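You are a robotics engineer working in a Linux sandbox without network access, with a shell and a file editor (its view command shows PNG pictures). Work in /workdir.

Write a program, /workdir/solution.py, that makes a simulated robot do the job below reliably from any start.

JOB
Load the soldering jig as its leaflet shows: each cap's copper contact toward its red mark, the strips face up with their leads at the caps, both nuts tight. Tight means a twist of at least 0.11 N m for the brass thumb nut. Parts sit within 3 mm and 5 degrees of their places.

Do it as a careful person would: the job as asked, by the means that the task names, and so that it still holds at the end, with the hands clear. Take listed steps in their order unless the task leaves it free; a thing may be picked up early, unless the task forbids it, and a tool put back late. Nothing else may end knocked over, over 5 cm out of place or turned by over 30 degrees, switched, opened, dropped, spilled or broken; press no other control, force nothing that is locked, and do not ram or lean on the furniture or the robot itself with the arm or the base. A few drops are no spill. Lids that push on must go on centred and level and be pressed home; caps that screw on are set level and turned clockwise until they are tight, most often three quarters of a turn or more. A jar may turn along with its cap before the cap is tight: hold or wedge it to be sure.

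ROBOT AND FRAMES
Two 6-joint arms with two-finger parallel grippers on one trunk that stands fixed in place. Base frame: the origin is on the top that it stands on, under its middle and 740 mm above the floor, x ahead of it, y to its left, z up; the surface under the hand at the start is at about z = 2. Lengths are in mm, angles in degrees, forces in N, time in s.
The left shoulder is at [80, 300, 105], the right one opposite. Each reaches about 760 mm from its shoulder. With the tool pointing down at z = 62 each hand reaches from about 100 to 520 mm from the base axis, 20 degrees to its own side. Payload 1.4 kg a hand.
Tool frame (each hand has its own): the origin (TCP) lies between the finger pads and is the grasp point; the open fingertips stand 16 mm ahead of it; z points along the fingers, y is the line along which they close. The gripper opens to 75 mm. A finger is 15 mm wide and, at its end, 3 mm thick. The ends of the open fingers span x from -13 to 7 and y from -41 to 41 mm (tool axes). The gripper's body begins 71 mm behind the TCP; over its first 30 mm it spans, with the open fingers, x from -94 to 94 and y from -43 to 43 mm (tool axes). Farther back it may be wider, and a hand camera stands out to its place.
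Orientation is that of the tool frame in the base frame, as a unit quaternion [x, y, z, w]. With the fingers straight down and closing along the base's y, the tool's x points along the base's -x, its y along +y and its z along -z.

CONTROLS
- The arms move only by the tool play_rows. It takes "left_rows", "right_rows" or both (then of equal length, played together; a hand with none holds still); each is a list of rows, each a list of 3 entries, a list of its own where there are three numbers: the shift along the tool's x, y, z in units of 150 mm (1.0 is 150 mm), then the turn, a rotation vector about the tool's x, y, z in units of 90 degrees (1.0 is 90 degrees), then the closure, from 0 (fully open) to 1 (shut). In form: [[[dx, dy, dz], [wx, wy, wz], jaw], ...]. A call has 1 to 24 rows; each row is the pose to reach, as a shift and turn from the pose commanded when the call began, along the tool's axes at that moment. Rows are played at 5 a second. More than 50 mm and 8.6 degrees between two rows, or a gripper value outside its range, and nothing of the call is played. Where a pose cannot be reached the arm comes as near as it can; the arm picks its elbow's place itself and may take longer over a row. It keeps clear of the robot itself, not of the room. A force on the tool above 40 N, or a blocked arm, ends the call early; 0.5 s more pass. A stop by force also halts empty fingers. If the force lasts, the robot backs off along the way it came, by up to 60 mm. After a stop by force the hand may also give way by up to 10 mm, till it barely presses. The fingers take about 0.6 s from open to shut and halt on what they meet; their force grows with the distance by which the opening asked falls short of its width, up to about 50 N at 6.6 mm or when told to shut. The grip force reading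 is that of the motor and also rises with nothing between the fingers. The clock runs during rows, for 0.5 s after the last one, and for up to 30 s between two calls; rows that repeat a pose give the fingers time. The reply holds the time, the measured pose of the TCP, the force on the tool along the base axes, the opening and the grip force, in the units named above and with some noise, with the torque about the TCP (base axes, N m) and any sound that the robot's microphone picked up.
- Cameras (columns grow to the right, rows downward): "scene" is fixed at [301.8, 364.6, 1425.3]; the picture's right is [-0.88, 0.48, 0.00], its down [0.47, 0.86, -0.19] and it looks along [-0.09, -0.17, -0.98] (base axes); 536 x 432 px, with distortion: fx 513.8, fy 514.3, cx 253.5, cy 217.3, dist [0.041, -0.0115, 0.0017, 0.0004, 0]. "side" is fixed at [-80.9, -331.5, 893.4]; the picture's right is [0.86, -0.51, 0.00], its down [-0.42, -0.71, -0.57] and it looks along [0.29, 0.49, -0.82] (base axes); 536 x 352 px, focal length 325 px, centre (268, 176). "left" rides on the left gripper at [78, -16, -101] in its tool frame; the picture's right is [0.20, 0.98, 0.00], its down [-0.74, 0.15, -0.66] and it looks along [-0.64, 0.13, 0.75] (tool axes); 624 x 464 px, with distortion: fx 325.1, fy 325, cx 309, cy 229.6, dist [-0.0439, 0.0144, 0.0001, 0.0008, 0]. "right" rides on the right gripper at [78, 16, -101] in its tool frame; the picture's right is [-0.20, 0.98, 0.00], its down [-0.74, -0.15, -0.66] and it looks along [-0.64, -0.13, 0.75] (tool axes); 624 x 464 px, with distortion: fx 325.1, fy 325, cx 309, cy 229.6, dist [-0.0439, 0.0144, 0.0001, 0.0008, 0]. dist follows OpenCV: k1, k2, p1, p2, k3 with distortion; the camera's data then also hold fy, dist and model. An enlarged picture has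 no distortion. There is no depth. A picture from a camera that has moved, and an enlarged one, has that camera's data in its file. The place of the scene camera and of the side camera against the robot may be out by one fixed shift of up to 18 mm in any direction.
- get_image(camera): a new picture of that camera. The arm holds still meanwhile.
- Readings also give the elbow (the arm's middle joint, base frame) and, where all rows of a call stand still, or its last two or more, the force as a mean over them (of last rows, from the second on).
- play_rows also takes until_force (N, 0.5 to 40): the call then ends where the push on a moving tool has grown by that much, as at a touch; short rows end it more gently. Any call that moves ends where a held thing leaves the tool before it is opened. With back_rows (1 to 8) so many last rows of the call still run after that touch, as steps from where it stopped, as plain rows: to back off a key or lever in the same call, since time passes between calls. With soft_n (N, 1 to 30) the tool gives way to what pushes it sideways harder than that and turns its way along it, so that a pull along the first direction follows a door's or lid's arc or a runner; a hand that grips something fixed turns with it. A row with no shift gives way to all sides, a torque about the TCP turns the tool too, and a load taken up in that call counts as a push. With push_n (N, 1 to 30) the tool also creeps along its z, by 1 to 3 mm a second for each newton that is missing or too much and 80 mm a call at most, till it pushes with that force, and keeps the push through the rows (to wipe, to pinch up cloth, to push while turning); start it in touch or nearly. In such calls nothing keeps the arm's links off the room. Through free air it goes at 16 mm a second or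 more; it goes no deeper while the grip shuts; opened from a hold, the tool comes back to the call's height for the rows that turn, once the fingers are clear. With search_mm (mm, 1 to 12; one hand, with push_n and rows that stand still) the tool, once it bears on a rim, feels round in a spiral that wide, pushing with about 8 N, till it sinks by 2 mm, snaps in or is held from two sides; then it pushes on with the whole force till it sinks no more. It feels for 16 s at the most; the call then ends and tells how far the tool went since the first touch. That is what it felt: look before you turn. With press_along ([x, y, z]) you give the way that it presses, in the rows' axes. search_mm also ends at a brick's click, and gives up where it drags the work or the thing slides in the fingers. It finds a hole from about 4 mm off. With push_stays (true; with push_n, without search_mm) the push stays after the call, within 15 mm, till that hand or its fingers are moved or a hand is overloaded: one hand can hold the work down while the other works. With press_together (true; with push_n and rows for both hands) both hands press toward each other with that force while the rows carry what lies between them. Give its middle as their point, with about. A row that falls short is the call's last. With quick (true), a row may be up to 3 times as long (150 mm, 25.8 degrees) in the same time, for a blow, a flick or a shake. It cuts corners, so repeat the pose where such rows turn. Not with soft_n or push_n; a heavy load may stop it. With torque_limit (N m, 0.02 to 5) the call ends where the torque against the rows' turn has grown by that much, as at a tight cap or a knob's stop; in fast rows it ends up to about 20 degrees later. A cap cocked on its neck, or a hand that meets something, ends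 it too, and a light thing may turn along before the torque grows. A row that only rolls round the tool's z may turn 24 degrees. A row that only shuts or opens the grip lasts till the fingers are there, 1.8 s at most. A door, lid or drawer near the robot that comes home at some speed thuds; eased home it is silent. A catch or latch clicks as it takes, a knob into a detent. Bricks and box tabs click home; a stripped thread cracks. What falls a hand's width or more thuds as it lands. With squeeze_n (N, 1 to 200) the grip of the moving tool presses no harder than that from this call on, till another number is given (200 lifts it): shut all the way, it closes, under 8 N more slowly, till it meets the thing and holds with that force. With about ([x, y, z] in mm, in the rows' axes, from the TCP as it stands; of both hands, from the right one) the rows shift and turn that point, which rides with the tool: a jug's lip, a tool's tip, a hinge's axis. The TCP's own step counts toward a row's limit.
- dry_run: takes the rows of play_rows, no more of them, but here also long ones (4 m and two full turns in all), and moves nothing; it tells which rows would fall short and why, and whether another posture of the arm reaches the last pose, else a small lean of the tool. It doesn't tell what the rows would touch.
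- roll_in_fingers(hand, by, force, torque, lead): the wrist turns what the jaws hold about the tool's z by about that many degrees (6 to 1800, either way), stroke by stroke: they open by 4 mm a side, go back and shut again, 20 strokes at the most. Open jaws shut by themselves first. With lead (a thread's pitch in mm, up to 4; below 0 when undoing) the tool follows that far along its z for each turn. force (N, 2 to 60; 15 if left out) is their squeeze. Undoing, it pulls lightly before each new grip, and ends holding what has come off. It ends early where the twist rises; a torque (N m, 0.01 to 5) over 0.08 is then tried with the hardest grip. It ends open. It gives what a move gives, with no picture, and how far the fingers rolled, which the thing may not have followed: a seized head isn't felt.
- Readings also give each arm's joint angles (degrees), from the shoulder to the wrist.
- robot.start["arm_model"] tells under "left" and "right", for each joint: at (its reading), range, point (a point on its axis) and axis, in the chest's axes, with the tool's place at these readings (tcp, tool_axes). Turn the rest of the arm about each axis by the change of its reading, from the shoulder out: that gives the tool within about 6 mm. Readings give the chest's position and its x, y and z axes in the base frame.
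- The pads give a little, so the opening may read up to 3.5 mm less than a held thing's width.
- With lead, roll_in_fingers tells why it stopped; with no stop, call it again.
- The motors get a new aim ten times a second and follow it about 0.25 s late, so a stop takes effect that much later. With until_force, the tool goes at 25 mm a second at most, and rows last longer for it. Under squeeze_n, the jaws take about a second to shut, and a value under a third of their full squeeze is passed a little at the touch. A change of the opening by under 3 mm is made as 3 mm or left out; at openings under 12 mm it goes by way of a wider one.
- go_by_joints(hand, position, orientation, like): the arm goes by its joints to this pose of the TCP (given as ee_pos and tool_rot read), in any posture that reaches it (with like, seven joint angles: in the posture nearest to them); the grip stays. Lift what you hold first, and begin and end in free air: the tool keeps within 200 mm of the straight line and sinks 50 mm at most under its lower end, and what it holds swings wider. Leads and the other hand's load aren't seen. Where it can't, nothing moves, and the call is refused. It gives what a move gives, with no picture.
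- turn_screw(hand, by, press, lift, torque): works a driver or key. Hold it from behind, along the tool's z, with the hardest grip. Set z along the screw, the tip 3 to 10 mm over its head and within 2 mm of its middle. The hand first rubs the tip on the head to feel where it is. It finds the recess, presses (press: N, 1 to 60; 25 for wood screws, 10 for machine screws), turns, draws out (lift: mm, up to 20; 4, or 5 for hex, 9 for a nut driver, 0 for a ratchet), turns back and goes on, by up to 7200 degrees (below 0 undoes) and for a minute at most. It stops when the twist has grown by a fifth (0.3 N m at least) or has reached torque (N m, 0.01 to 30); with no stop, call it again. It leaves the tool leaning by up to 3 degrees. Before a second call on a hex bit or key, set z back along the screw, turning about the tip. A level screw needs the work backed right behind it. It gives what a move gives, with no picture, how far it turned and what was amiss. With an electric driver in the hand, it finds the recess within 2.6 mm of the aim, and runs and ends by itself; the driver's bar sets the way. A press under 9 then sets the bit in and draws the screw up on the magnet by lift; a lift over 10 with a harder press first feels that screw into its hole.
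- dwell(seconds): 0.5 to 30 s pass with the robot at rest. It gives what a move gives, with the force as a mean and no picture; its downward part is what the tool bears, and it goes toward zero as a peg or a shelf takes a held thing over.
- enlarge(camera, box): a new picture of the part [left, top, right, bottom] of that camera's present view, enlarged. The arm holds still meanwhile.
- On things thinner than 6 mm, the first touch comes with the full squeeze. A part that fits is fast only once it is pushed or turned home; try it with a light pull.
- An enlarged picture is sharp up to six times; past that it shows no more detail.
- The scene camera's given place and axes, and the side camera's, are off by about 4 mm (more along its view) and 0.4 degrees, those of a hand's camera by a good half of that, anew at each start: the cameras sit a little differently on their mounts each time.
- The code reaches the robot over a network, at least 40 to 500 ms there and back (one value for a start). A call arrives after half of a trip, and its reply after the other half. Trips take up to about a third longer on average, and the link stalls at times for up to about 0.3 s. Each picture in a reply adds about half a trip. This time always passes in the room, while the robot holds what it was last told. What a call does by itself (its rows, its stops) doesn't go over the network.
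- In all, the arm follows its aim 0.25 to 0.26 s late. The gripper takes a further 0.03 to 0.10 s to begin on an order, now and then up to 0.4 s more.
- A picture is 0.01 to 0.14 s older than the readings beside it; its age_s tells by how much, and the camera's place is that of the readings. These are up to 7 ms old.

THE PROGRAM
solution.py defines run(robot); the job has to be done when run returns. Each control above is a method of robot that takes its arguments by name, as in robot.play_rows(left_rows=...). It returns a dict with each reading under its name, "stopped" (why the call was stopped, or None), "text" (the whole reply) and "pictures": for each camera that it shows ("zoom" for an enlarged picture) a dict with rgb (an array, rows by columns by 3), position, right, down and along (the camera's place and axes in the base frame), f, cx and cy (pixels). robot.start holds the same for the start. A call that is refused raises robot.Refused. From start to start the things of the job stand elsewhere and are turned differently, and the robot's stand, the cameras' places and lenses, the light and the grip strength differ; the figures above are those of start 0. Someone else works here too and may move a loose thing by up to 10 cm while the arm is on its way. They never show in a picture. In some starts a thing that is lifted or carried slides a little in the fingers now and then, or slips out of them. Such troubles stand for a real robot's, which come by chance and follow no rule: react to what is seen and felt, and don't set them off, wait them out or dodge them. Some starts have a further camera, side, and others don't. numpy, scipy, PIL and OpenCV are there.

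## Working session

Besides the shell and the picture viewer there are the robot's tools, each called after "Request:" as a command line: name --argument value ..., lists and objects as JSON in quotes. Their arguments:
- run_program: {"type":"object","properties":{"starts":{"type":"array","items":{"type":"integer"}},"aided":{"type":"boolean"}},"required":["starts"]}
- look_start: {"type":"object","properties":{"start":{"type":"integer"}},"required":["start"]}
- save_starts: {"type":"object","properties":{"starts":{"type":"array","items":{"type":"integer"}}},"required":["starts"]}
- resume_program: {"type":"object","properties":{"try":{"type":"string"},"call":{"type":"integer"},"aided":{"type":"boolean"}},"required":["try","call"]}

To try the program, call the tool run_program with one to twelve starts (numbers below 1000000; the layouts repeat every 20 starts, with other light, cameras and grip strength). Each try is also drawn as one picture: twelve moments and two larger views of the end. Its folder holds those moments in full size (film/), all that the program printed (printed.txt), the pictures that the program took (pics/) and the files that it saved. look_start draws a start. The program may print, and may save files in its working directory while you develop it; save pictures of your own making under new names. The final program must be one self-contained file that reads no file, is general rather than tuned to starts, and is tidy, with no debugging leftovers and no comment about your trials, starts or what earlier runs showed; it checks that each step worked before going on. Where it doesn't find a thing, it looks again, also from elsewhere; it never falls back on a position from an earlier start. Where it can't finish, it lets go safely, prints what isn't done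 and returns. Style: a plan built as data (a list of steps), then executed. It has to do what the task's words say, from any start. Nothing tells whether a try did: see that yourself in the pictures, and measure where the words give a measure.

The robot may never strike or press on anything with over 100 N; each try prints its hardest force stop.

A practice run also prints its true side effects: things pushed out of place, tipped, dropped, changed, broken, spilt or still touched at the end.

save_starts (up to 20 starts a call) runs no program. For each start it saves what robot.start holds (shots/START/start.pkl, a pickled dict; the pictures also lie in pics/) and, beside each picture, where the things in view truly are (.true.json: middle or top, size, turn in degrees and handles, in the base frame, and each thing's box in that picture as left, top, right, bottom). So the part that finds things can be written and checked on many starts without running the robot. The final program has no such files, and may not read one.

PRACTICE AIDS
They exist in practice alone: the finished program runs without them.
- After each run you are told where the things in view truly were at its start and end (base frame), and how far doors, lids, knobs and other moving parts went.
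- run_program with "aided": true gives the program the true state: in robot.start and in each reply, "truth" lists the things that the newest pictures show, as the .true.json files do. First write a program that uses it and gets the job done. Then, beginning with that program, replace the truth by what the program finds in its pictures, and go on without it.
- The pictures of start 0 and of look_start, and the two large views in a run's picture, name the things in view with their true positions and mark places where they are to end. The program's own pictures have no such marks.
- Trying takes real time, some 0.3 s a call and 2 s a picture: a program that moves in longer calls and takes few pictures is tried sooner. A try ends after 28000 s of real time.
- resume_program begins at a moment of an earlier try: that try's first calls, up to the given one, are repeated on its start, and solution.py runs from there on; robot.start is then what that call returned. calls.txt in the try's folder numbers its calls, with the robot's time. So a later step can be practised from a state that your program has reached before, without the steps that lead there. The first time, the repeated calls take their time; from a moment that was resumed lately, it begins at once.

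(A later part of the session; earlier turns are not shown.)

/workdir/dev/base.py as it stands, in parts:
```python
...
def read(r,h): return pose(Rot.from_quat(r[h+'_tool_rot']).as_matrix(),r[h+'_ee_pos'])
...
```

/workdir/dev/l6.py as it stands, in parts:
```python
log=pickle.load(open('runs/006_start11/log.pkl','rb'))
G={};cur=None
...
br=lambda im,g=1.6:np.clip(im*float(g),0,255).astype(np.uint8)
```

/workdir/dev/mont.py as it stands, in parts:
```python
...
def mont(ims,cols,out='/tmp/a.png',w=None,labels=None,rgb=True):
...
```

```bash
cd /workdir; cat src/3_vision.py; cat dev/base.py dev/cal0.py; cat /tmp/hdr.py; cat dev/mont.py
```

```text
# ------------------------------------------------------------------------------ vision

class Picture:
    """An image with its camera's pose; `hidden` marks the pixels that the gripper covers."""

    def __init__(self, data):
        self.rgb = np.asarray(data["rgb"])
        self.pose = np.eye(4)
        axes = np.column_stack([data["right"], data["down"], data["along"]])
        self.pose[:3, :3] = Rotation.from_matrix(axes).as_matrix()
        self.pose[:3, 3] = data["position"]
        self.focal = np.array([data["f"], data.get("fy", data["f"])])
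        self.middle = np.array([data["cx"], data["cy"]])
        self.dist = data.get("dist", np.zeros(5))
        self.size = np.array(self.rgb.shape[1::-1])
        self.hidden = np.zeros(self.rgb.shape[:2], np.uint8)
        self.log = np.log(cv2.GaussianBlur(self.rgb.astype(np.float32), (0, 0), .6) + 12)

    @property
    def eye(self):
        return self.pose[:3, 3]

    def depth(self, points):
        return (points - self.eye) @ self.pose[:3, 2]

    def project(self, points):
        d = (points - self.eye) @ self.pose[:3, :3]
        x, y = (d[..., i] / np.maximum(d[..., 2], 1e-3) for i in (0, 1))
        k1, k2, p1, p2, k3 = self.dist
        r = np.minimum(x * x + y * y, 2.5)
        g = 1 + r * (k1 + r * (k2 + r * k3))
        return self.middle + self.focal * np.stack(
            [x * g + 2 * p1 * x * y + p2 * (r + 2 * x * x),
             y * g + p1 * (r + 2 * y * y) + 2 * p2 * x * y], -1)

    def shows(self, points):
        uv = self.project(points)
        inside = ((uv > 3) & (uv < self.size - 4)).all(-1) & (self.depth(points) > 20)
        u, v = uv[inside].astype(int).T
        inside[inside] = self.hidden[v, u] == 0
        return inside

    def sample(self, image, uv):
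        uv = uv.astype(np.float32)
        return cv2.remap(image, uv[..., 0], uv[..., 1], cv2.INTER_LINEAR,
                         borderMode=cv2.BORDER_REPLICATE)


def ray_hits(solid, eye, rays):
    """How far along each ray the solid is met (infinity for a miss)."""
    def slab(i, low, high):
        step = np.where(abs(rays[:, i]) < 1e-9, 1e-9, rays[:, i])
        a, b = (low - eye[i]) / step, (high - eye[i]) / step
        return np.minimum(a, b), np.maximum(a, b)

    def tube(x, y, radius):
        e = eye[:2] - (x, y)
        a, b = (rays[:, :2] ** 2).sum(1) + 1e-12, rays[:, :2] @ e
        root = np.sqrt(np.maximum(b * b - a * (e @ e - radius ** 2), 0))
        return (-b - root) / a, (-b + root) / a

    spans = [slab(2, *solid.z)]
    if solid.radius:
        spans.append(tube(*solid.centre, solid.radius))
    else:
        spans += [slab(i, *span(solid.half[i], solid.centre[i])) for i in (0, 1)]
    near, far = np.max([s[0] for s in spans], 0), np.min([s[1] for s in spans], 0)
    for hole in solid.holes:
        a, b = tube(*hole)
        near = np.where((a < near) & (near < b), b, near)
    return np.where((near < far) & (near > 0), near, np.inf)


def first_hits(bodies, eye, rays):
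    """Index and distance of the first solid on each ray; the last index is the ground."""
    reach = [ray_hits(solid, apply(inv(T), eye), rays @ T[:3, :3])
             for solids, T in bodies for solid in solids] + [np.full(len(rays), 1e6)]
    return np.argmin(reach, 0), np.min(reach, 0)


def outline(solid, eye, step):
    """Points on the solid's outline as seen from the eye, with their outward normals."""
    points, normals = [], []
    if not solid.radius:
        for n in np.array([(1, 0), (0, 1), (-1, 0), (0, -1)]):
            along = n[::-1] * solid.half
            t = np.linspace(-1, 1, max(2, int(2 * norm(along) / step)) + 2)[1:-1, None]
            points.append(solid.centre + n * solid.half + t * along)
            normals.append(np.tile(n, (len(t), 1)))
    rims = [(*solid.centre, solid.radius, 1)] if solid.radius else []
    for x, y, radius, sign in rims + [(*hole, -1) for hole in solid.holes]:
        a = np.linspace(0, 2 * np.pi, max(10, int(6.3 * radius / step)), endpoint=False)
        ring = np.column_stack([np.cos(a), np.sin(a)])
        points.append((x, y) + radius * ring)
        normals.append(sign * ring)
    points, normals = np.vstack(points), np.vstack(normals)
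    facing = ((eye[:2] - points) * normals).sum(1) > 0
    return np.c_[points, np.where(facing, *solid.z)], np.c_[normals, np.zeros(len(points))]


@dataclass
class Edges:
    """Edge points of a model in one picture and the changes of colour expected across them."""
    points: np.ndarray      # in the model's frame
    uv: np.ndarray
    normals: np.ndarray     # in the picture, pointing outward
    changes: np.ndarray     # two alternatives, as the ground is mat or table


def visible_edges(picture, solids, T, others=(), pixels=4):
    eye = apply(inv(T), picture.eye)
    step = pixels * norm(eye) / picture.focal[0]
    parts = [(i, *outline(s, eye, step)) for i, s in enumerate(solids) if s.sharp]
    owner = np.concatenate([np.full(len(p), i) for i, p, _ in parts])
    points, normals = (np.vstack([part[k] for part in parts]) for k in (1, 2))
    shown = picture.shows(apply(T, points))
    owner, points, normals = owner[shown], points[shown], normals[shown]

    world, rays = apply(T, points), apply(T, points) - picture.eye
    tangents = np.cross((0, 0, 1), normals) @ T[:3, :3].T
    outward = unit(np.cross(rays, tangents))
    outward *= np.sign((outward * (normals @ T[:3, :3].T)).sum(1))[:, None]
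    uv, depth = picture.project(world), picture.depth(world)
    across = unit(picture.project(world + .1 * tangents) - uv)[:, ::-1] * (1, -1)
    across *= np.sign((across * (picture.project(world + .1 * outward) - uv)).sum(1))[:, None]

    bodies = [(solids, T), *others]
    aside = outward * (1.5 * depth / picture.focal[0])[:, None]
    index, reach = first_hits(bodies, picture.eye, np.vstack([rays - aside, rays + aside]))
    inner, outer = np.split(index, 2)
    names = [s.colour for body, _ in bodies for s in body]
    tints = np.array([[LOG_COLOURS[n] for n in names + [ground]] for ground in ("mat", "table")])
    changes = (tints[:, outer] - tints[:, inner]).transpose(1, 0, 2)
    good = ((inner == owner) & (norm(changes[:, 0], axis=1) > .1)
            & (np.split(reach, 2)[1] > 1 - 4 / depth))
    return Edges(points[good], uv[good], across[good], unit(changes[good]))


def match_edges(picture, edges, reach):
    """Offset in pixels from each edge point to the edge in the image, and whether one is there."""
    steps = np.arange(-reach - 2, reach + 2.1, .5)
    line = edges.uv[:, None] + steps[:, None] * edges.normals[:, None]
    beside = (edges.normals[:, ::-1] * (1, -1))[:, None]
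    profile = sum(picture.sample(picture.log, line + k * beside) for k in (-1.5, 0, 1.5)) / 3
    change = profile[:, 6:] - profile[:, :-6]
    strength = np.einsum("nsc,nkc->nsk", change, edges.changes).max(2)
    peak = strength > .55 * (norm(change, axis=2) + .03)
    peak[:, [0, -1]] = False
    peak[:, 1:-1] &= (strength[:, 1:-1] >= strength[:, :-2]) & (strength[:, 1:-1] > strength[:, 2:])
    score = peak * np.minimum(strength, .35 + .3 * strength) * np.exp(-.6 * (steps[3:-3] / reach) ** 2)
    rows, best = np.arange(len(score)), score.argmax(1).clip(1, score.shape[1] - 2)
    found = (score[rows, best] > 0) & (strength[rows, best] > .12)

    window = np.exp(profile[rows[:, None], best[:, None] + np.arange(-1, 8)])
    rise = window[:, -1] - window[:, 0]
    share = ((window - window[:, :1]) * rise[:, None]).sum((1, 2)) / ((rise ** 2).sum(1) + 1e-6)
    return steps[best + 3] + np.clip(2.25 - share / 2, -1, 1), found


@dataclass
class Fit:
    pose: np.ndarray
    matched: int = 0
    share: float = 0.

    def good(self, share=.5, count=25):
        return self.share >= share and self.matched >= count


def fit_edges(pictures, edges_of, start, spread, reaches=(5, 3, 2), guess=None):
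    """The pose that lays a model's edges on the pictures'; `spread` ties it to `start`."""
    x, spread = np.zeros(6), np.asarray(spread, float)
    if guess is not None:
        x = np.r_[(inv(start) @ guess)[:3, 3], turn_of(inv(start) @ guess)]

    def moved(x):
        return start @ pose(x[:3], x[3:])

    for reach in reaches:
        pairs, expected = [], 0
        for picture in pictures:
            edges = edges_of(picture, moved(x))
            if len(edges.uv):
                offset, found = match_edges(picture, edges, reach)
                target = edges.uv + offset[:, None] * edges.normals
                pairs.append((picture, edges.points[found], target[found], edges.normals[found]))
                expected += len(found)
        if not pairs:
            return Fit(start)

        def misses(x):
            return np.concatenate([((p.project(apply(moved(x), X)) - target) * n).sum(1)
                                   for p, X, target, n in pairs])

        for i in range(4):
            r = misses(x)
            J = np.column_stack([(misses(x + 1e-3 * e) - r) / 1e-3 for e in np.eye(6)])
            w = 1 / (1 + (r / max(.5, reach / (3 + 1.5 * i))) ** 2) ** 2
            x = x - np.linalg.solve(J.T @ (J * w[:, None]) + np.diag(spread ** -2),
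                                    J.T @ (w * r) + x / spread ** 2)
    matched = int((abs(misses(x)) < 1.2).sum())
    return Fit(moved(x), matched, matched / expected)


def slide_edges(picture, edges_of, poses, reach):
    """Of the given poses, each shifted across the picture by up to `reach` px, the best."""
    smooth = cv2.GaussianBlur(picture.log, (0, 0), 1.3)
    stride = 1 if reach < 16 else 2
    slopes = np.dstack([cv2.copyMakeBorder(cv2.Sobel(smooth, -1, *d) / 8, *[reach] * 4, 0)
                        for d in ((1, 0), (0, 1))])
    best, choice = -np.inf, poses[0]
    for T in poses:
        edges = edges_of(picture, T)
        if not len(edges.uv):
            continue
        weights = np.einsum("nd,nkc->ndck", edges.normals, edges.changes).reshape(-1, 6, 2)
        votes = sum(
            (slopes[v:v + 2 * reach + 1:stride, u:u + 2 * reach + 1:stride] @ w).max(2).clip(-.02, .06)
            for (u, v), w in zip(edges.uv.round().astype(int), weights.astype(np.float32)))
        if votes.max() > best:
            shift = np.array(np.unravel_index(votes.argmax(), votes.shape))[::-1] * stride - reach
            depth = picture.depth(apply(T, edges.points)).mean()
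            best, choice = votes.max(), pose(picture.pose[:3, :2] @ (shift * depth / picture.focal)) @ T
    return choice


def locate(pictures, solids, start, spread, others=(), search=0, turns=(0,), reaches=(5, 3, 2)):
    """Fit a model, first looking `search` mm and the given turns around `start`."""
    def edges_of(picture, T, pixels=4):
        return visible_edges(picture, solids, T, others, pixels)

    guess = None
    if search:
        first = pictures[0]
        reach = int(search * first.focal[0] / norm(first.eye - start[:3, 3])) + 2
        guess = slide_edges(first, lambda p, T: edges_of(p, T, 7),
                            [start @ flat(yaw=a) for a in turns], reach)
    fit = fit_edges(pictures, edges_of, start, spread, reaches, guess)
    dev_fit(pictures, edges_of, fit, solids)  #DBG
    return fit


class TopView:
    """Pictures laid onto a level plane, with the mat's colour as the reference for the rest."""
    CELL = 1.5

    def __init__(self, pictures, corners, height):
        (self.x0, x1), (self.y0, y1) = corners
        x, y = np.meshgrid(np.arange(self.x0, x1, self.CELL), np.arange(self.y0, y1, self.CELL))
        points = np.dstack([x, y, np.full_like(x, height)])
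        self.log = np.zeros((*x.shape, 3), np.float32)
        self.known = np.zeros(x.shape, bool)
        for picture in pictures:
            shown = picture.shows(points)
            self.log[shown] = picture.sample(picture.log, picture.project(points))[shown]
            self.known |= shown
        red, green, blue = self.log.transpose(2, 0, 1)
        mat = self.known & (green > red + .12) & (green > blue + .03)
        if mat.sum() > 500:
            self.log += (LOG_COLOURS["mat"] - np.median(self.log[mat], 0)).astype(np.float32)

    def evidence(self, colour):
        """From -1 where the colour surely is not to 1 where it is; 0 where nothing was seen."""
        d = self.log - LOG_COLOURS[colour].astype(np.float32)
        light = d.mean(2)
        miss = ((d - light[..., None]) ** 2).sum(2) / .25 ** 2 + (light / .45) ** 2
        return (2 * np.exp(-miss / 2) - 1) * self.known

    def find(self, solids, colours, turns, count):
        """Best (score, x, y, yaw) where the model's colours show inside and not around it."""
        radius = max(norm(np.abs(s.centre) + s.half) + s.radius for s in solids) + 10
        axis = self.CELL * np.arange(-int(radius / self.CELL), int(radius / self.CELL) + 1)
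        grid = np.dstack([*np.meshgrid(axis, axis), np.full((len(axis),) * 2, -1e5)])
        index, _ = first_hits([(solids, np.eye(4))], np.array([0, 0, 1e5]), grid.reshape(-1, 3))
        names = np.array([s.colour for s in solids] + [""])[index].reshape(grid.shape[:2])
        layers = []
        for colour in colours:
            inside = (names == colour).astype(np.float32)
            around = cv2.dilate(inside, cv2.getStructuringElement(cv2.MORPH_ELLIPSE, (11, 11))) - inside
            layers.append((self.evidence(colour), inside / inside.sum() - around / around.sum()))
        best, yaws = np.full(self.known.shape, -1.), np.zeros(self.known.shape)
        for yaw in turns:
            turn = cv2.getRotationMatrix2D((len(axis) // 2,) * 2, -float(yaw), 1)
            score = np.mean([cv2.filter2D(image, -1, cv2.warpAffine(mask, turn, mask.shape), borderType=0)
                             for image, mask in layers], 0) / 2
            yaws[score > best] = yaw
            best = np.maximum(best, score)
        found = []
        for _ in range(count):
            row, col = np.unravel_index(best.argmax(), best.shape)
            found.append((best[row, col], self.x0 + col * self.CELL, self.y0 + row * self.CELL, yaws[row, col]))
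            keep_out = max(s.half[0] if s.half[0] > s.half[1] else s.half[1] for s in solids)
            cv2.circle(best, (int(col), int(row)), int(14 / self.CELL), -1, -1)
        return found


import numpy as np, cv2, pickle, time
from scipy.spatial.transform import Rotation as Rot
np.set_printoptions(precision=2,suppress=True,linewidth=170)
def rv(v): return Rot.from_rotvec(np.radians(v)).as_matrix()
def vec(R): return np.degrees(Rot.from_matrix(R).as_rotvec())
def pose(R=np.eye(3),p=(0,0,0)):
    T=np.eye(4);T[:3,:3]=R;T[:3,3]=p;return T
inv=np.linalg.inv
DOWN=np.diag([-1.,1,-1])
def tool(p,yaw=0,pitch=0,roll=0):
    return pose(rv([0,0,yaw])@rv([0,-pitch,0])@rv([roll,0,0])@DOWN,p)
def read(r,h): return pose(Rot.from_quat(r[h+'_tool_rot']).as_matrix(),r[h+'_ee_pos'])
class Rec:
    def __init__(s,robot): s.r=robot; s.log=[('start',{},robot.start,0)]; s.last=robot.start
    def __getattr__(s,n):
        def f(**k):
            t=time.time(); r=getattr(s.r,n)(**k); s.log.append((n,k,r,time.time()-t))
            if 'left_ee_pos' in r: s.last=r
            return r
        return f
    def save(s,n='log.pkl'): pickle.dump(s.log,open(n,'wb'))
class Arm:
    def __init__(s,R,h): s.R=R;s.h=h;s.cmd=read(R.last,h);s.jaw=0
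    def now(s): return read(s.R.last,s.h)
    def joints(s,T):
        r=s.R.go_by_joints(hand=s.h,position=T[:3,3].tolist(),orientation=Rot.from_matrix(T[:3,:3]).as_quat().tolist()); s.cmd=T.copy(); return r
    def move(s,T,step=30,astep=7,hold=0,**k):
        D=inv(s.cmd)@T; d=D[:3,3]; w=vec(D[:3,:3])
        n=int(max(1,np.ceil(np.linalg.norm(d)/step),np.ceil(np.linalg.norm(w)/astep)))
        if n+hold>24:
            s.move(s.cmd@pose(rv(w/2),d/2),step,astep,**k); return s.move(T,step,astep,hold,**k)
        rows=[[(d*min(1,i/n)/150).tolist(),(w*min(1,i/n)/90).tolist(),s.jaw] for i in range(1,n+hold+1)]
        r=s.R.play_rows(**{s.h+'_rows':rows},**k); s.cmd=T.copy()
        if r['stopped']: print('STOPPED',r['stopped'])
        return r
    def err(s,T=None):
        T=s.cmd if T is None else T; N=s.now()
        return np.r_[N[:3,3]-T[:3,3],vec(N[:3,:3]@T[:3,:3].T)]
SIDE={'left':1,'right':-1}
LO=np.array([-148,-88,2,-88,-88,-118.]);HI=np.array([148,118,175,88,88,118.])
def canon(r,h):
    q=r[h+'_joint angles'];s=SIDE[h]
    return np.array([-s*q[0],q[1],q[3],q[4],s*(q[5]-90),-s*q[6]])
def frames(h,q):
    T=pose(rv([0,0,q[0]]),[60,300*SIDE[h],105]);F=[T]
    for w,p in (([0,q[1],0],[20,0,0]),([0,q[2]-90,0],[0,0,264]),([0,q[3],0],[245,0,60]),([0,0,q[4]],[74,0,0]),([q[5],0,0],[0,0,0])):
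        T=T@pose(rv(w),p);F.append(T)
    F.append(T@pose(np.array([[0,0,1],[0,1,0],[-1,0,0.]]),[166.3,0,-44]))
    return F
def fk(h,q): return frames(h,q)[-1]
def ik(h,T):
    x,z=T[:3,0],T[:3,2]; w=T[:3,3]-166.3*z-44*x-[60,300*SIDE[h],105]
    a=np.arctan2(w[1],w[0]); u=np.array([np.cos(a),np.sin(a),0]); n=np.array([-u[1],u[0],0])
    b=np.arcsin(np.clip(z@n,-1,1)); t=np.arctan2(z@u,z[2])%(2*np.pi)
    r=w@u-20-74*np.sin(t); hh=w[2]-74*np.cos(t); D=np.hypot(r,hh); l2=np.hypot(245,60)
    c=(D*D-264**2-l2**2)/(2*264*l2)
    if abs(c)>1: return None
    e=np.arccos(c); q2=np.arctan2(r,hh)-np.arctan2(l2*np.sin(e),264+l2*c); q4=e+np.arctan2(60,245)
    q=np.degrees([a,q2,q4,t-q2-q4,b,0]); X=fk(h,q)
    q[5]=np.degrees(np.arctan2(x@X[:3,1],x@X[:3,0]))
    return q
def margin(h,T):
    q=ik(h,T)
    return -99 if q is None else min((q-LO).min(),(HI-q).min(),q[2]-25)
def play(s,Ts,**k):
    r=None
    for i in range(0,len(Ts),24):
        c=Ts[i:i+24]; rows=[]
        for T in c:
            D=inv(s.cmd)@T; rows.append([(D[:3,3]/150).tolist(),(vec(D[:3,:3])/90).tolist(),s.jaw])
        r=s.R.play_rows(**{s.h+'_rows':rows},**k); s.cmd=c[-1].copy()
        if r['stopped']: print('STOPPED',r['stopped']); break
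    return r
def jpath(h,A,B):
    a,b=ik(h,A),ik(h,B)
    for n in range(1,200):
        Ts=[fk(h,a+(b-a)*i/n) for i in range(n+1)]
        if all(np.linalg.norm((inv(P)@Q)[:3,3])<40 and np.linalg.norm(vec((inv(P)@Q)[:3,:3]))<8 for P,Q in zip(Ts,Ts[1:])): return Ts[1:]
Arm.play=play
def travel(s,T,hold=3): return s.play(jpath(s.h,s.cmd,T)+[T]*hold)
Arm.travel=travel
def campose(p): return pose(np.c_[p['right'],p['down'],p['along']],p['position'])
def jaws(s,w,**k):
    s.jaw=float(np.clip(1-w/75,0,1)); return s.play([s.cmd]*5,**k)
Arm.jaws=jaws
def zoomat(R,cam,p,X,half):
    u,v=project(p,X); H,W=p['rgb'].shape[:2]; hw=half*W/H
    u=np.clip(u,hw,W-hw);v=np.clip(v,half,H-half)
    return R.enlarge(camera=cam,box=[int(u-hw),int(v-half),int(u+hw),int(v+half)])['pictures']['zoom']
from scipy.optimize import least_squares
def sag(q):
    a,b,c=np.radians([q[1],q[1]+q[2],q[1]+q[2]+q[3]])
    wrist=np.sin(c)*np.cos(np.radians(q[4]))*.22; fore=wrist+.55*np.sin(b-.2)
    return np.array([0,fore+.8*np.sin(a),fore,wrist,-.12*np.cos(c)*np.sin(np.radians(q[4])),0])
SD=np.r_[[12,12,6],[.3,.3],[2.]*6,[.5,1,3,3],[4,4,4],[.4]*3]
def true(h,q,x):
    dq=x[5:11]+np.r_[0,x[11:15],0]*sag(q)
    b=np.array([60,300*SIDE[h],105]); B=pose(rv([x[3],x[4],0]),b+x[:3]-rv([x[3],x[4],0])@b)
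    return B@fk(h,q+dq)@pose(rv(x[18:21]),x[15:18])
def calib(h,S):
    def res(x,show=False):
        out=[]
        for q,Tt in S:
            M=true(h,q,x); out.append(np.r_[M[:3,3]-Tt[:3,3],vec(M[:3,:3]@Tt[:3,:3].T)])
        return np.array(out) if show else np.r_[np.ravel(np.array(out)/[.7,.7,.7,.17,.17,.17]),x/SD]
    x=least_squares(res,np.zeros(len(SD))).x
    return x,res(x,1)
for f in ['base','vis0','mont','fit0','jig0','ba']: exec(open(f'/workdir/dev/{f}.py').read())
import cv2,numpy as np
def mont(ims,cols,out='/tmp/a.png',w=None,labels=None,rgb=True):
    ims=[np.ascontiguousarray(i[:,:,::-1] if rgb else i) for i in ims]
    H,W=ims[0].shape[:2]
    if w: H,W=int(H*w/W),w
    o=[]
    for k,i in enumerate(ims):
        s=min(W/i.shape[1],H/i.shape[0]); i=cv2.resize(i,None,fx=s,fy=s,interpolation=cv2.INTER_AREA if s<1 else cv2.INTER_CUBIC)[:H,:W]
        c=np.zeros((H,W,3),np.uint8); c[:i.shape[0],:i.shape[1]]=i
        cv2.putText(c,str(labels[k] if labels else k),(4,16),0,.5,(0,255,255),1); o.append(c)
    while len(o)%cols: o.append(o[0]*0)
    cv2.imwrite(out,np.vstack([np.hstack(o[i:i+cols]) for i in range(0,len(o),cols)]))
def plot(series,w=330,h=260,title='',line=False,yr=None):
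    im=np.full((h,w,3),255,np.uint8); X=np.concatenate([s[0] for s in series]);Y=np.concatenate([s[1] for s in series])
    x0,x1=X.min(),X.max()+1e-9; y0,y1=yr or (Y.min(),Y.max()+1e-9)
    f=lambda x,y:(int(35+(x-x0)/(x1-x0)*(w-45)),int(h-20-(y-y0)/(y1-y0)*(h-40)))
    cv2.line(im,f(x0,0),f(x1,0),(190,)*3); cv2.line(im,f(0,y0),f(0,y1),(190,)*3)
    for x,y,c in series:
        for a,b in zip(x,y): cv2.circle(im,f(a,b),2,c,-1)
        if line: cv2.polylines(im,[np.array([f(a,b) for a,b in zip(x,y)])],False,c)
    for y in np.linspace(y0,y1,5): cv2.putText(im,'%.2f'%y,(0,f(0,y)[1]+3),0,.33,(0,0,0))
    for x in np.linspace(x0,x1,4): cv2.putText(im,'%.1f'%x,(f(x,0)[0]-15,h-4),0,.33,(0,0,0))
    cv2.putText(im,title,(60,12),0,.4,(0,0,0)); return im
```

```bash
cd /workdir; cat solution.py | tail -30; cat dev/e3.py dev/e4.py dev/e5.py; cat dev/vis0.py dev/l6.py; ls runs/006_start11 runs/006_start11/pics | head -80; cat shots/0/pics/000_scene.true.json | head -120
```

```text
    for i in range(0,len(Ts),24):
        c=Ts[i:i+24]; rows=[]
        for T in c:
            D=inv(s.cmd)@T; rows.append([(D[:3,3]/150).tolist(),(vec(D[:3,:3])/90).tolist(),s.jaw])
        r=s.R.play_rows(**{s.h+'_rows':rows},**k); s.cmd=c[-1].copy()
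        if r['stopped']: print('STOPPED',r['stopped']); break
    return r
def jpath(h,A,B):
    a,b=ik(h,A),ik(h,B)
    for n in range(1,200):
        Ts=[fk(h,a+(b-a)*i/n) for i in range(n+1)]
        if all(np.linalg.norm((inv(P)@Q)[:3,3])<40 and np.linalg.norm(vec((inv(P)@Q)[:3,:3]))<8 for P,Q in zip(Ts,Ts[1:])): return Ts[1:]
Arm.play=play
def travel(s,T,hold=3): return s.play(jpath(s.h,s.cmd,T)+[T]*hold)
Arm.travel=travel
def campose(p): return pose(np.c_[p['right'],p['down'],p['along']],p['position'])
def jaws(s,w,**k):
    s.jaw=float(np.clip(1-w/75,0,1)); return s.play([s.cmd]*5,**k)
Arm.jaws=jaws
def zoomat(R,cam,p,X,half):
    u,v=project(p,X); H,W=p['rgb'].shape[:2]; hw=half*W/H
    u=np.clip(u,hw,W-hw);v=np.clip(v,half,H-half)
    return R.enlarge(camera=cam,box=[int(u-hw),int(v-half),int(u+hw),int(v+half)])['pictures']['zoom']
def run(robot):
    R=Rec(robot); L=Arm(R,'left'); h='left'
    try:
        T=tool([300,130,100],0); L.travel(T,6); q0=ik(h,T); s=np.array([.5,.7,.7,1,1,1])
        for a in np.r_[np.arange(0,1.3,.07),np.arange(1.3,-1.3,-.1),np.arange(-1.3,1.3,.25),np.arange(1.3,-1.3,-.4)]:
            L.play([fk(h,q0+a*s)]*2)
    finally: R.save()
def run(robot):
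    R=Rec(robot); rng=np.random.default_rng(2); L=Arm(R,'left'); Q=Arm(R,'right'); A={'left':L,'right':Q}
    X={h:inv(read(robot.start,h))@campose(robot.start['pictures'][h]) for h in SIDE}
    def note(x): R.log.append(('note',x,{},0))
    try:
        note('own')
        for w in (75,50,30,12,0):
            for h in SIDE:
                A[h].jaws(w); p=R.get_image(camera=h)['pictures'][h]; T=A[h].now()
                for s in (1,-1): zoomat(R,h,p,apply(T,[0,s*w/2,10]),39)
        L.jaws(30);Q.jaws(75)
        note('fingers')
        Q.travel(tool([300,-110,115],90,35))
        for yaw,pitch in ((0,0),(-90,0),(-45,0),(45,0),(70,0)):
            T=tool([300,40,150],yaw,pitch); print(margin('left',T)); L.travel(T,8)
            p=R.get_image(camera='right')['pictures']['right']; zoomat(R,'right',p,apply(T,[-20,0,-30]),100); zoomat(R,'right',p,apply(T,[0,0,0]),50)
        Q.travel(tool([300,-300,130])); L.jaws(75)
        for name,h,c,half,n in (('cap','left',[256,280,8],75,6),('plate','left',[362,194,5],130,5),('nut','right',[447,-288,9],50,3),('bar','right',[363,-199,9],130,4),('strip','right',[309,-295,25],130,6)):
            note(name); k=0; a=A[h]
            while k<n:
                T=tool(np.array(c)+[rng.uniform(-90,90),rng.uniform(-70,70),0],rng.uniform(-130,130),rng.uniform(-25,40),rng.uniform(-25,25)); T[2,3]=rng.uniform(60,90)+(name=='strip')*15
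                if margin(h,T)<3: continue
                C=T@X[h]; d=apply(inv(C),c); 
                if abs(d[0]/d[2])>.25 or not -.5<d[1]/d[2]<-.2: continue
                P=jpath(h,a.cmd,T)
                if min(p[2,3] for p in P)<55 or max((p@[-94,0,-71,1])[0] for p in P)>520: continue
                a.travel(T,8); p=R.get_image(camera=h)['pictures'][h]; zoomat(R,h,p,c,half); k+=1
                if name=='strip': zoomat(R,h,p,[240,-295,25],60)
                if name in('plate','bar'): zoomat(R,h,p,np.array(c)+[-138,0,0],50); zoomat(R,h,p,np.array(c)+[138,0,0],50)
            if name=='plate': L.travel(tool([300,300,130]))
    finally: R.save()
def run(robot):
    R=Rec(robot); rng=np.random.default_rng(2); L=Arm(R,'left'); h='left'
    def e(T): return np.r_[ik(h,L.now())-ik(h,T)],L.err(T)[:3]
    try:
        for k in range(3):
            T=tool([rng.uniform(250,350),rng.uniform(-50,200),90],rng.uniform(-90,0)); L.travel(T,0); print('dwell',*e(T))
            for i in range(8): R.dwell(seconds=.5 if i<5 else 3); print('   ',R.last['time'],*e(T))
        for k in range(3):
            T=tool([rng.uniform(250,350),rng.uniform(-50,200),90],rng.uniform(-90,0)); L.travel(T,6); print('iter',*e(T))
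            for i in range(8):
                q=ik(h,L.cmd)-.7*e(T)[0]; L.play([fk(h,q)]*4); print('   ',R.last['time'],*e(T),ik(h,L.cmd)-ik(h,T))
        for k in range(6):
            T=tool([rng.uniform(250,350),rng.uniform(-50,200),90],rng.uniform(-90,0)); L.travel(T,6); print('dither',*e(T))
            for amp in (.5,.5,1.):
                q=ik(h,T); L.play([fk(h,q+amp*np.array([.6,.6,.8,1.5,1.5,1.5])*(1-i/14)*(-1)**i) for i in range(14)]+[T]*2); print('   ',R.last['time'],*e(T))
        for k in range(3):
            T=tool([rng.uniform(250,350),rng.uniform(-50,200),100],rng.uniform(-90,0)); L.travel(T,6); print('descend',*e(T))
            for i in range(6):
                U=T.copy(); T=pose(p=[0,0,-3])@T; L.play([pose(p=[0,0,-j*.5])@U for j in range(1,7)]); print('   ',R.last['time'],*e(T))
    finally: R.save()
def run(robot):
    R=Rec(robot); L=Arm(R,'left'); h='left'
    try:
        T=tool([300,130,100],0); L.travel(T,6); q0=ik(h,T); s=np.array([.5,.7,.7,1,1,1])
        for a in np.r_[np.arange(0,1.3,.07),np.arange(1.3,-1.3,-.1),np.arange(-1.3,1.3,.25),np.arange(1.3,-1.3,-.4)]:
            L.play([fk(h,q0+a*s)]*2)
    finally: R.save()
import json
def project(p,X,C=None):
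    C=campose(p) if C is None else C
    d=(np.asarray(X,float)-C[:3,3])@C[:3,:3]; z=np.maximum(d[...,2],1e-3); x=d[...,0]/z;y=d[...,1]/z
    if 'dist' in p:
        k1,k2,p1,p2,k3=p['dist']; r=np.minimum(x*x+y*y,2.5); g=1+r*(k1+r*(k2+r*k3))
        x,y=x*g+2*p1*x*y+p2*(r+2*x*x),y*g+p1*(r+2*y*y)+2*p2*x*y
    return np.stack([p['cx']+p['f']*x,p['cy']+p.get('fy',p['f'])*y],-1)
def loadpic(f):
    p=json.load(open(f+'.json'));p={k:(np.array(v) if isinstance(v,list) else v) for k,v in p.items()};p['rgb']=cv2.imread(f+'.png')[:,:,::-1].copy();return p
def ortho(p,x0,x1,y0,y1,z,s,C=None,grid=10,gain=1.5):
    X,Y=np.meshgrid(np.arange(x0,x1,1/s),np.arange(y1,y0,-1/s))
    uv=project(p,np.stack([X,Y,0*X+z],-1),C).astype(np.float32)
    im=cv2.remap(p['rgb'],uv[...,0],uv[...,1],cv2.INTER_CUBIC); im=np.clip(im*gain,0,255).astype(np.uint8)
    if grid:
        for x in range(int(np.ceil(x0/grid))*grid,int(x1),grid):
            cv2.putText(im,str(x),(int((x-x0)*s)-8,10),0,.35,(255,255,0))
            for y in range(int(np.ceil(y0/grid))*grid,int(y1),grid): cv2.circle(im,(int(round((x-x0)*s)),int(round((y1-y)*s))),1,(0,255,255),-1)
        for y in range(int(np.ceil(y0/grid))*grid,int(y1),grid): cv2.putText(im,str(y),(0,int((y1-y)*s)+3),0,.35,(255,255,0))
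    return im
log=pickle.load(open('runs/006_start11/log.pkl','rb'))
G={};cur=None
for i,(n,k,r,t) in enumerate(log):
    if n=='note': cur=G.setdefault(k,[])
    if n=='play_rows': last=r
    if n=='get_image': cur.append(dict(h=k['camera'],r=last,pics=[r['pictures'][k['camera']]]))
    if n=='enlarge': cur[-1]['pics'].append(r['pictures']['zoom'])
br=lambda im,g=1.6:np.clip(im*float(g),0,255).astype(np.uint8)
runs/006_start11:
calls.txt
film
film.png
log.pkl
pics
printed.txt
solution.py

runs/006_start11/pics:
000_left.json
000_left.png
000_right.json
000_right.png
000_scene.json
000_scene.png
000_side.json
000_side.png
002_left.json
002_left.png
003_zoom.json
003_zoom.png
004_zoom.json
004_zoom.png
006_right.json
006_right.png
008_zoom.json
008_zoom.png
009_zoom.json
009_zoom.png
011_left.json
011_left.png
012_zoom.json
012_zoom.png
013_zoom.json
013_zoom.png
016_right.json
016_right.png
017_zoom.json
017_zoom.png
018_zoom.json
018_zoom.png
020_left.json
020_left.png
021_zoom.json
021_zoom.png
022_zoom.json
022_zoom.png
025_right.json
025_right.png
026_zoom.json
026_zoom.png
027_zoom.json
027_zoom.png
029_left.json
029_left.png
030_zoom.json
030_zoom.png
031_zoom.json
031_zoom.png
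034_right.json
034_right.png
035_zoom.json
035_zoom.png
036_zoom.json
036_zoom.png
038_left.json
038_left.png
039_zoom.json
039_zoom.png
040_zoom.json
040_zoom.png
043_right.json
043_right.png
044_zoom.json
044_zoom.png
045_zoom.json
045_zoom.png
052_right.json
052_right.png
{"time_s": 0.0, "things": [{"name": "blue switch cap", "centre": [200.0, 445.0, 8.0], "size": [42.0, 42.0, 13.0], "yaw": -156.0, "tilt": 0, "foot_top_z": [2.0, 15.0], "box": [291, 324, 306, 340]}, {"name": "short led strip", "centre": [259.0, -114.0, 27.0], "size": [177.0, 22.0, 6.0], "yaw": 180.0, "tilt": 0, "foot_top_z": [24.0, 30.0], "box": [153, 144, 212, 179]}, {"name": "blue switch cap", "centre": [201.0, 519.0, 8.0], "size": [42.0, 42.0, 13.0], "yaw": 29.0, "tilt": 0, "foot_top_z": [2.0, 15.0], "box": [304, 349, 319, 365]}, {"name": "short led strip", "centre": [259.0, -145.0, 27.0], "size": [177.0, 22.0, 6.0], "yaw": 180.0, "tilt": 0, "foot_top_z": [24.0, 30.0], "box": [148, 136, 207, 169]}, {"name": "blue switch cap", "centre": [279.0, 451.0, 8.0], "size": [42.0, 42.0, 13.0], "yaw": 150.0, "tilt": 0, "foot_top_z": [2.0, 15.0], "box": [265, 340, 281, 357]}, {"name": "short led strip", "centre": [259.0, -176.0, 27.0], "size": [177.0, 22.0, 6.0], "yaw": 180.0, "tilt": 0, "foot_top_z": [24.0, 30.0], "box": [143, 126, 203, 160]}, {"name": "blue switch cap", "centre": [296.0, 547.0, 8.0], "size": [42.0, 42.0, 13.0], "yaw": 127.0, "tilt": 0, "foot_top_z": [2.0, 15.0], "box": [278, 376, 294, 393]}, {"name": "short led strip", "centre": [259.0, -207.0, 27.0], "size": [177.0, 22.0, 6.0], "yaw": 180.0, "tilt": 0, "foot_top_z": [24.0, 30.0], "box": [138, 118, 198, 151]}, {"name": "blue switch cap", "centre": [503.0, 451.0, 8.0], "size": [42.0, 42.0, 13.0], "yaw": 47.0, "tilt": 0, "foot_top_z": [2.0, 15.0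], "box": [190, 382, 207, 399]}, {"name": "short led strip", "centre": [259.0, -238.0, 27.0], "size": [177.0, 22.0, 6.0], "yaw": 180.0, "tilt": 0, "foot_top_z": [24.0, 30.0], "box": [134, 108, 191, 142]}, {"name": "keeper plate", "centre": [350.0, 346.0, 13.0], "size": [296.0, 58.0, 21.0], "yaw": -3.0, "tilt": 0, "foot_top_z": [2.0, 23.0], "box": [181, 297, 286, 361]}, {"name": "pressure bar", "centre": [158.0, -35.0, 9.0], "size": [294.0, 14.0, 14.0], "yaw": -88.0, "tilt": 0, "foot_top_z": [2.0, 16.0], "box": [201, 127, 256, 217]}, {"name": "brass thumb nut", "centre": [367.0, -42.0, 9.0], "size": [26.0, 26.0, 13.0], "yaw": -167.0, "tilt": 0, "foot_top_z": [2.0, 15.0], "box": [156, 199, 165, 209]}, {"name": "brass thumb nut", "centre": [430.0, -183.0, 9.0], "size": [26.0, 26.0, 13.0], "yaw": 161.0, "tilt": 0, "foot_top_z": [2.0, 15.0], "box": [113, 167, 123, 176]}, {"name": "scrap tray", "centre": [265.0, -420.0, 16.0], "size": [120.0, 100.0, 28.0], "yaw": -87.0, "tilt": 0, "foot_top_z": [2.0, 30.0], "box": [107, 50, 158, 101]}, {"name": "jig leaflet", "centre": [546.0, 74.0, 135.0], "size": [420.0, 193.0, 265.0], "yaw": -86.0, "tilt": 0, "foot_top_z": [2.0, 267.0], "box": [24, 190, 180, 359]}]}
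```

View /workdir/start0/pics/000_scene.png

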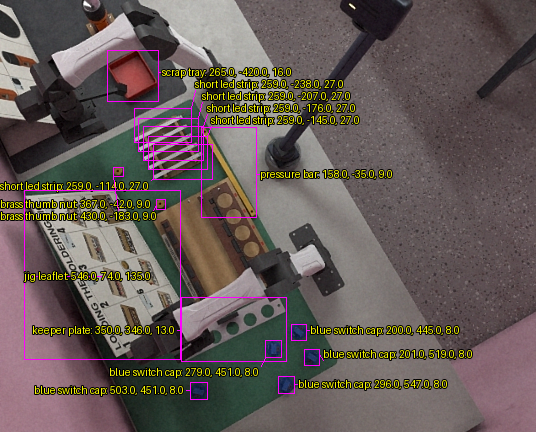

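```bash
cd /workdir; cat > /tmp/t.py <<'E'
exec(open('/tmp/hdr.py').read())
exec(open('dev/l6.py').read())
ims=[]
for n in ('cap','plate','nut','bar','strip'):
    for g in G[n][:2]:
        ims+= [br(g['pics'][0]['rgb']),br(g['pics'][1]['rgb'])]
mont(ims,4,w=480)
D=pickle.load(open('/tmp/D.pkl','rb')); print(type(D),len(D), D[0].keys() if isinstance(D[0],dict) else type(D[0]))
print(log[0][2].keys()); print(log[3][2].keys()); print(log[1][2]['text'])
E
python3 /tmp/t.py; ls runs/00[2-5]*/pics | head -50
```

```text
<class 'list'> 48 dict_keys(['h', 'C', 'T', 'X', 'R', 'q'])
dict_keys(['stopped', 'text', 'time', 'left_ee_pos', 'left_tool_rot', 'left_contact_force', 'left_wrist_torque', 'left_gripper_width', 'left_finger_force', 'left_joint angles', 'left_elbow', 'right_ee_pos', 'right_tool_rot', 'right_contact_force', 'right_wrist_torque', 'right_gripper_width', 'right_finger_force', 'right_joint angles', 'right_elbow', 'chest position', 'chest axes', 'pictures', 'arm_model'])
dict_keys(['stopped', 'text', 'taken', 'pictures'])
runs/002_start11/pics:
000_left.json
000_left.png
000_right.json
000_right.png
000_scene.json
000_scene.png
000_side.json
000_side.png
001_zoom.json
001_zoom.png
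002_zoom.json
002_zoom.png
003_zoom.json
003_zoom.png
004_zoom.json
004_zoom.png
005_zoom.json
005_zoom.png
006_zoom.json
006_zoom.png
007_zoom.json
007_zoom.png
008_zoom.json
008_zoom.png
009_zoom.json
009_zoom.png
010_zoom.json
010_zoom.png
011_zoom.json
011_zoom.png
012_zoom.json
012_zoom.png
014_zoom.json
014_zoom.png
015_zoom.json
015_zoom.png
016_zoom.json
016_zoom.png
017_zoom.json
017_zoom.png

runs/003_start9/pics:
000_left.json
000_left.png
000_right.json
000_right.png
000_scene.json
000_scene.png
000_side.jsonTraceback (most recent call last):
  File "/tmp/t.py", line 9, in <module>
    print(log[0][2].keys()); print(log[3][2].keys()); print(log[1][2]['text'])
                                                            ~~~~~~~~~^^^^^^^^
KeyError: 'text'
```

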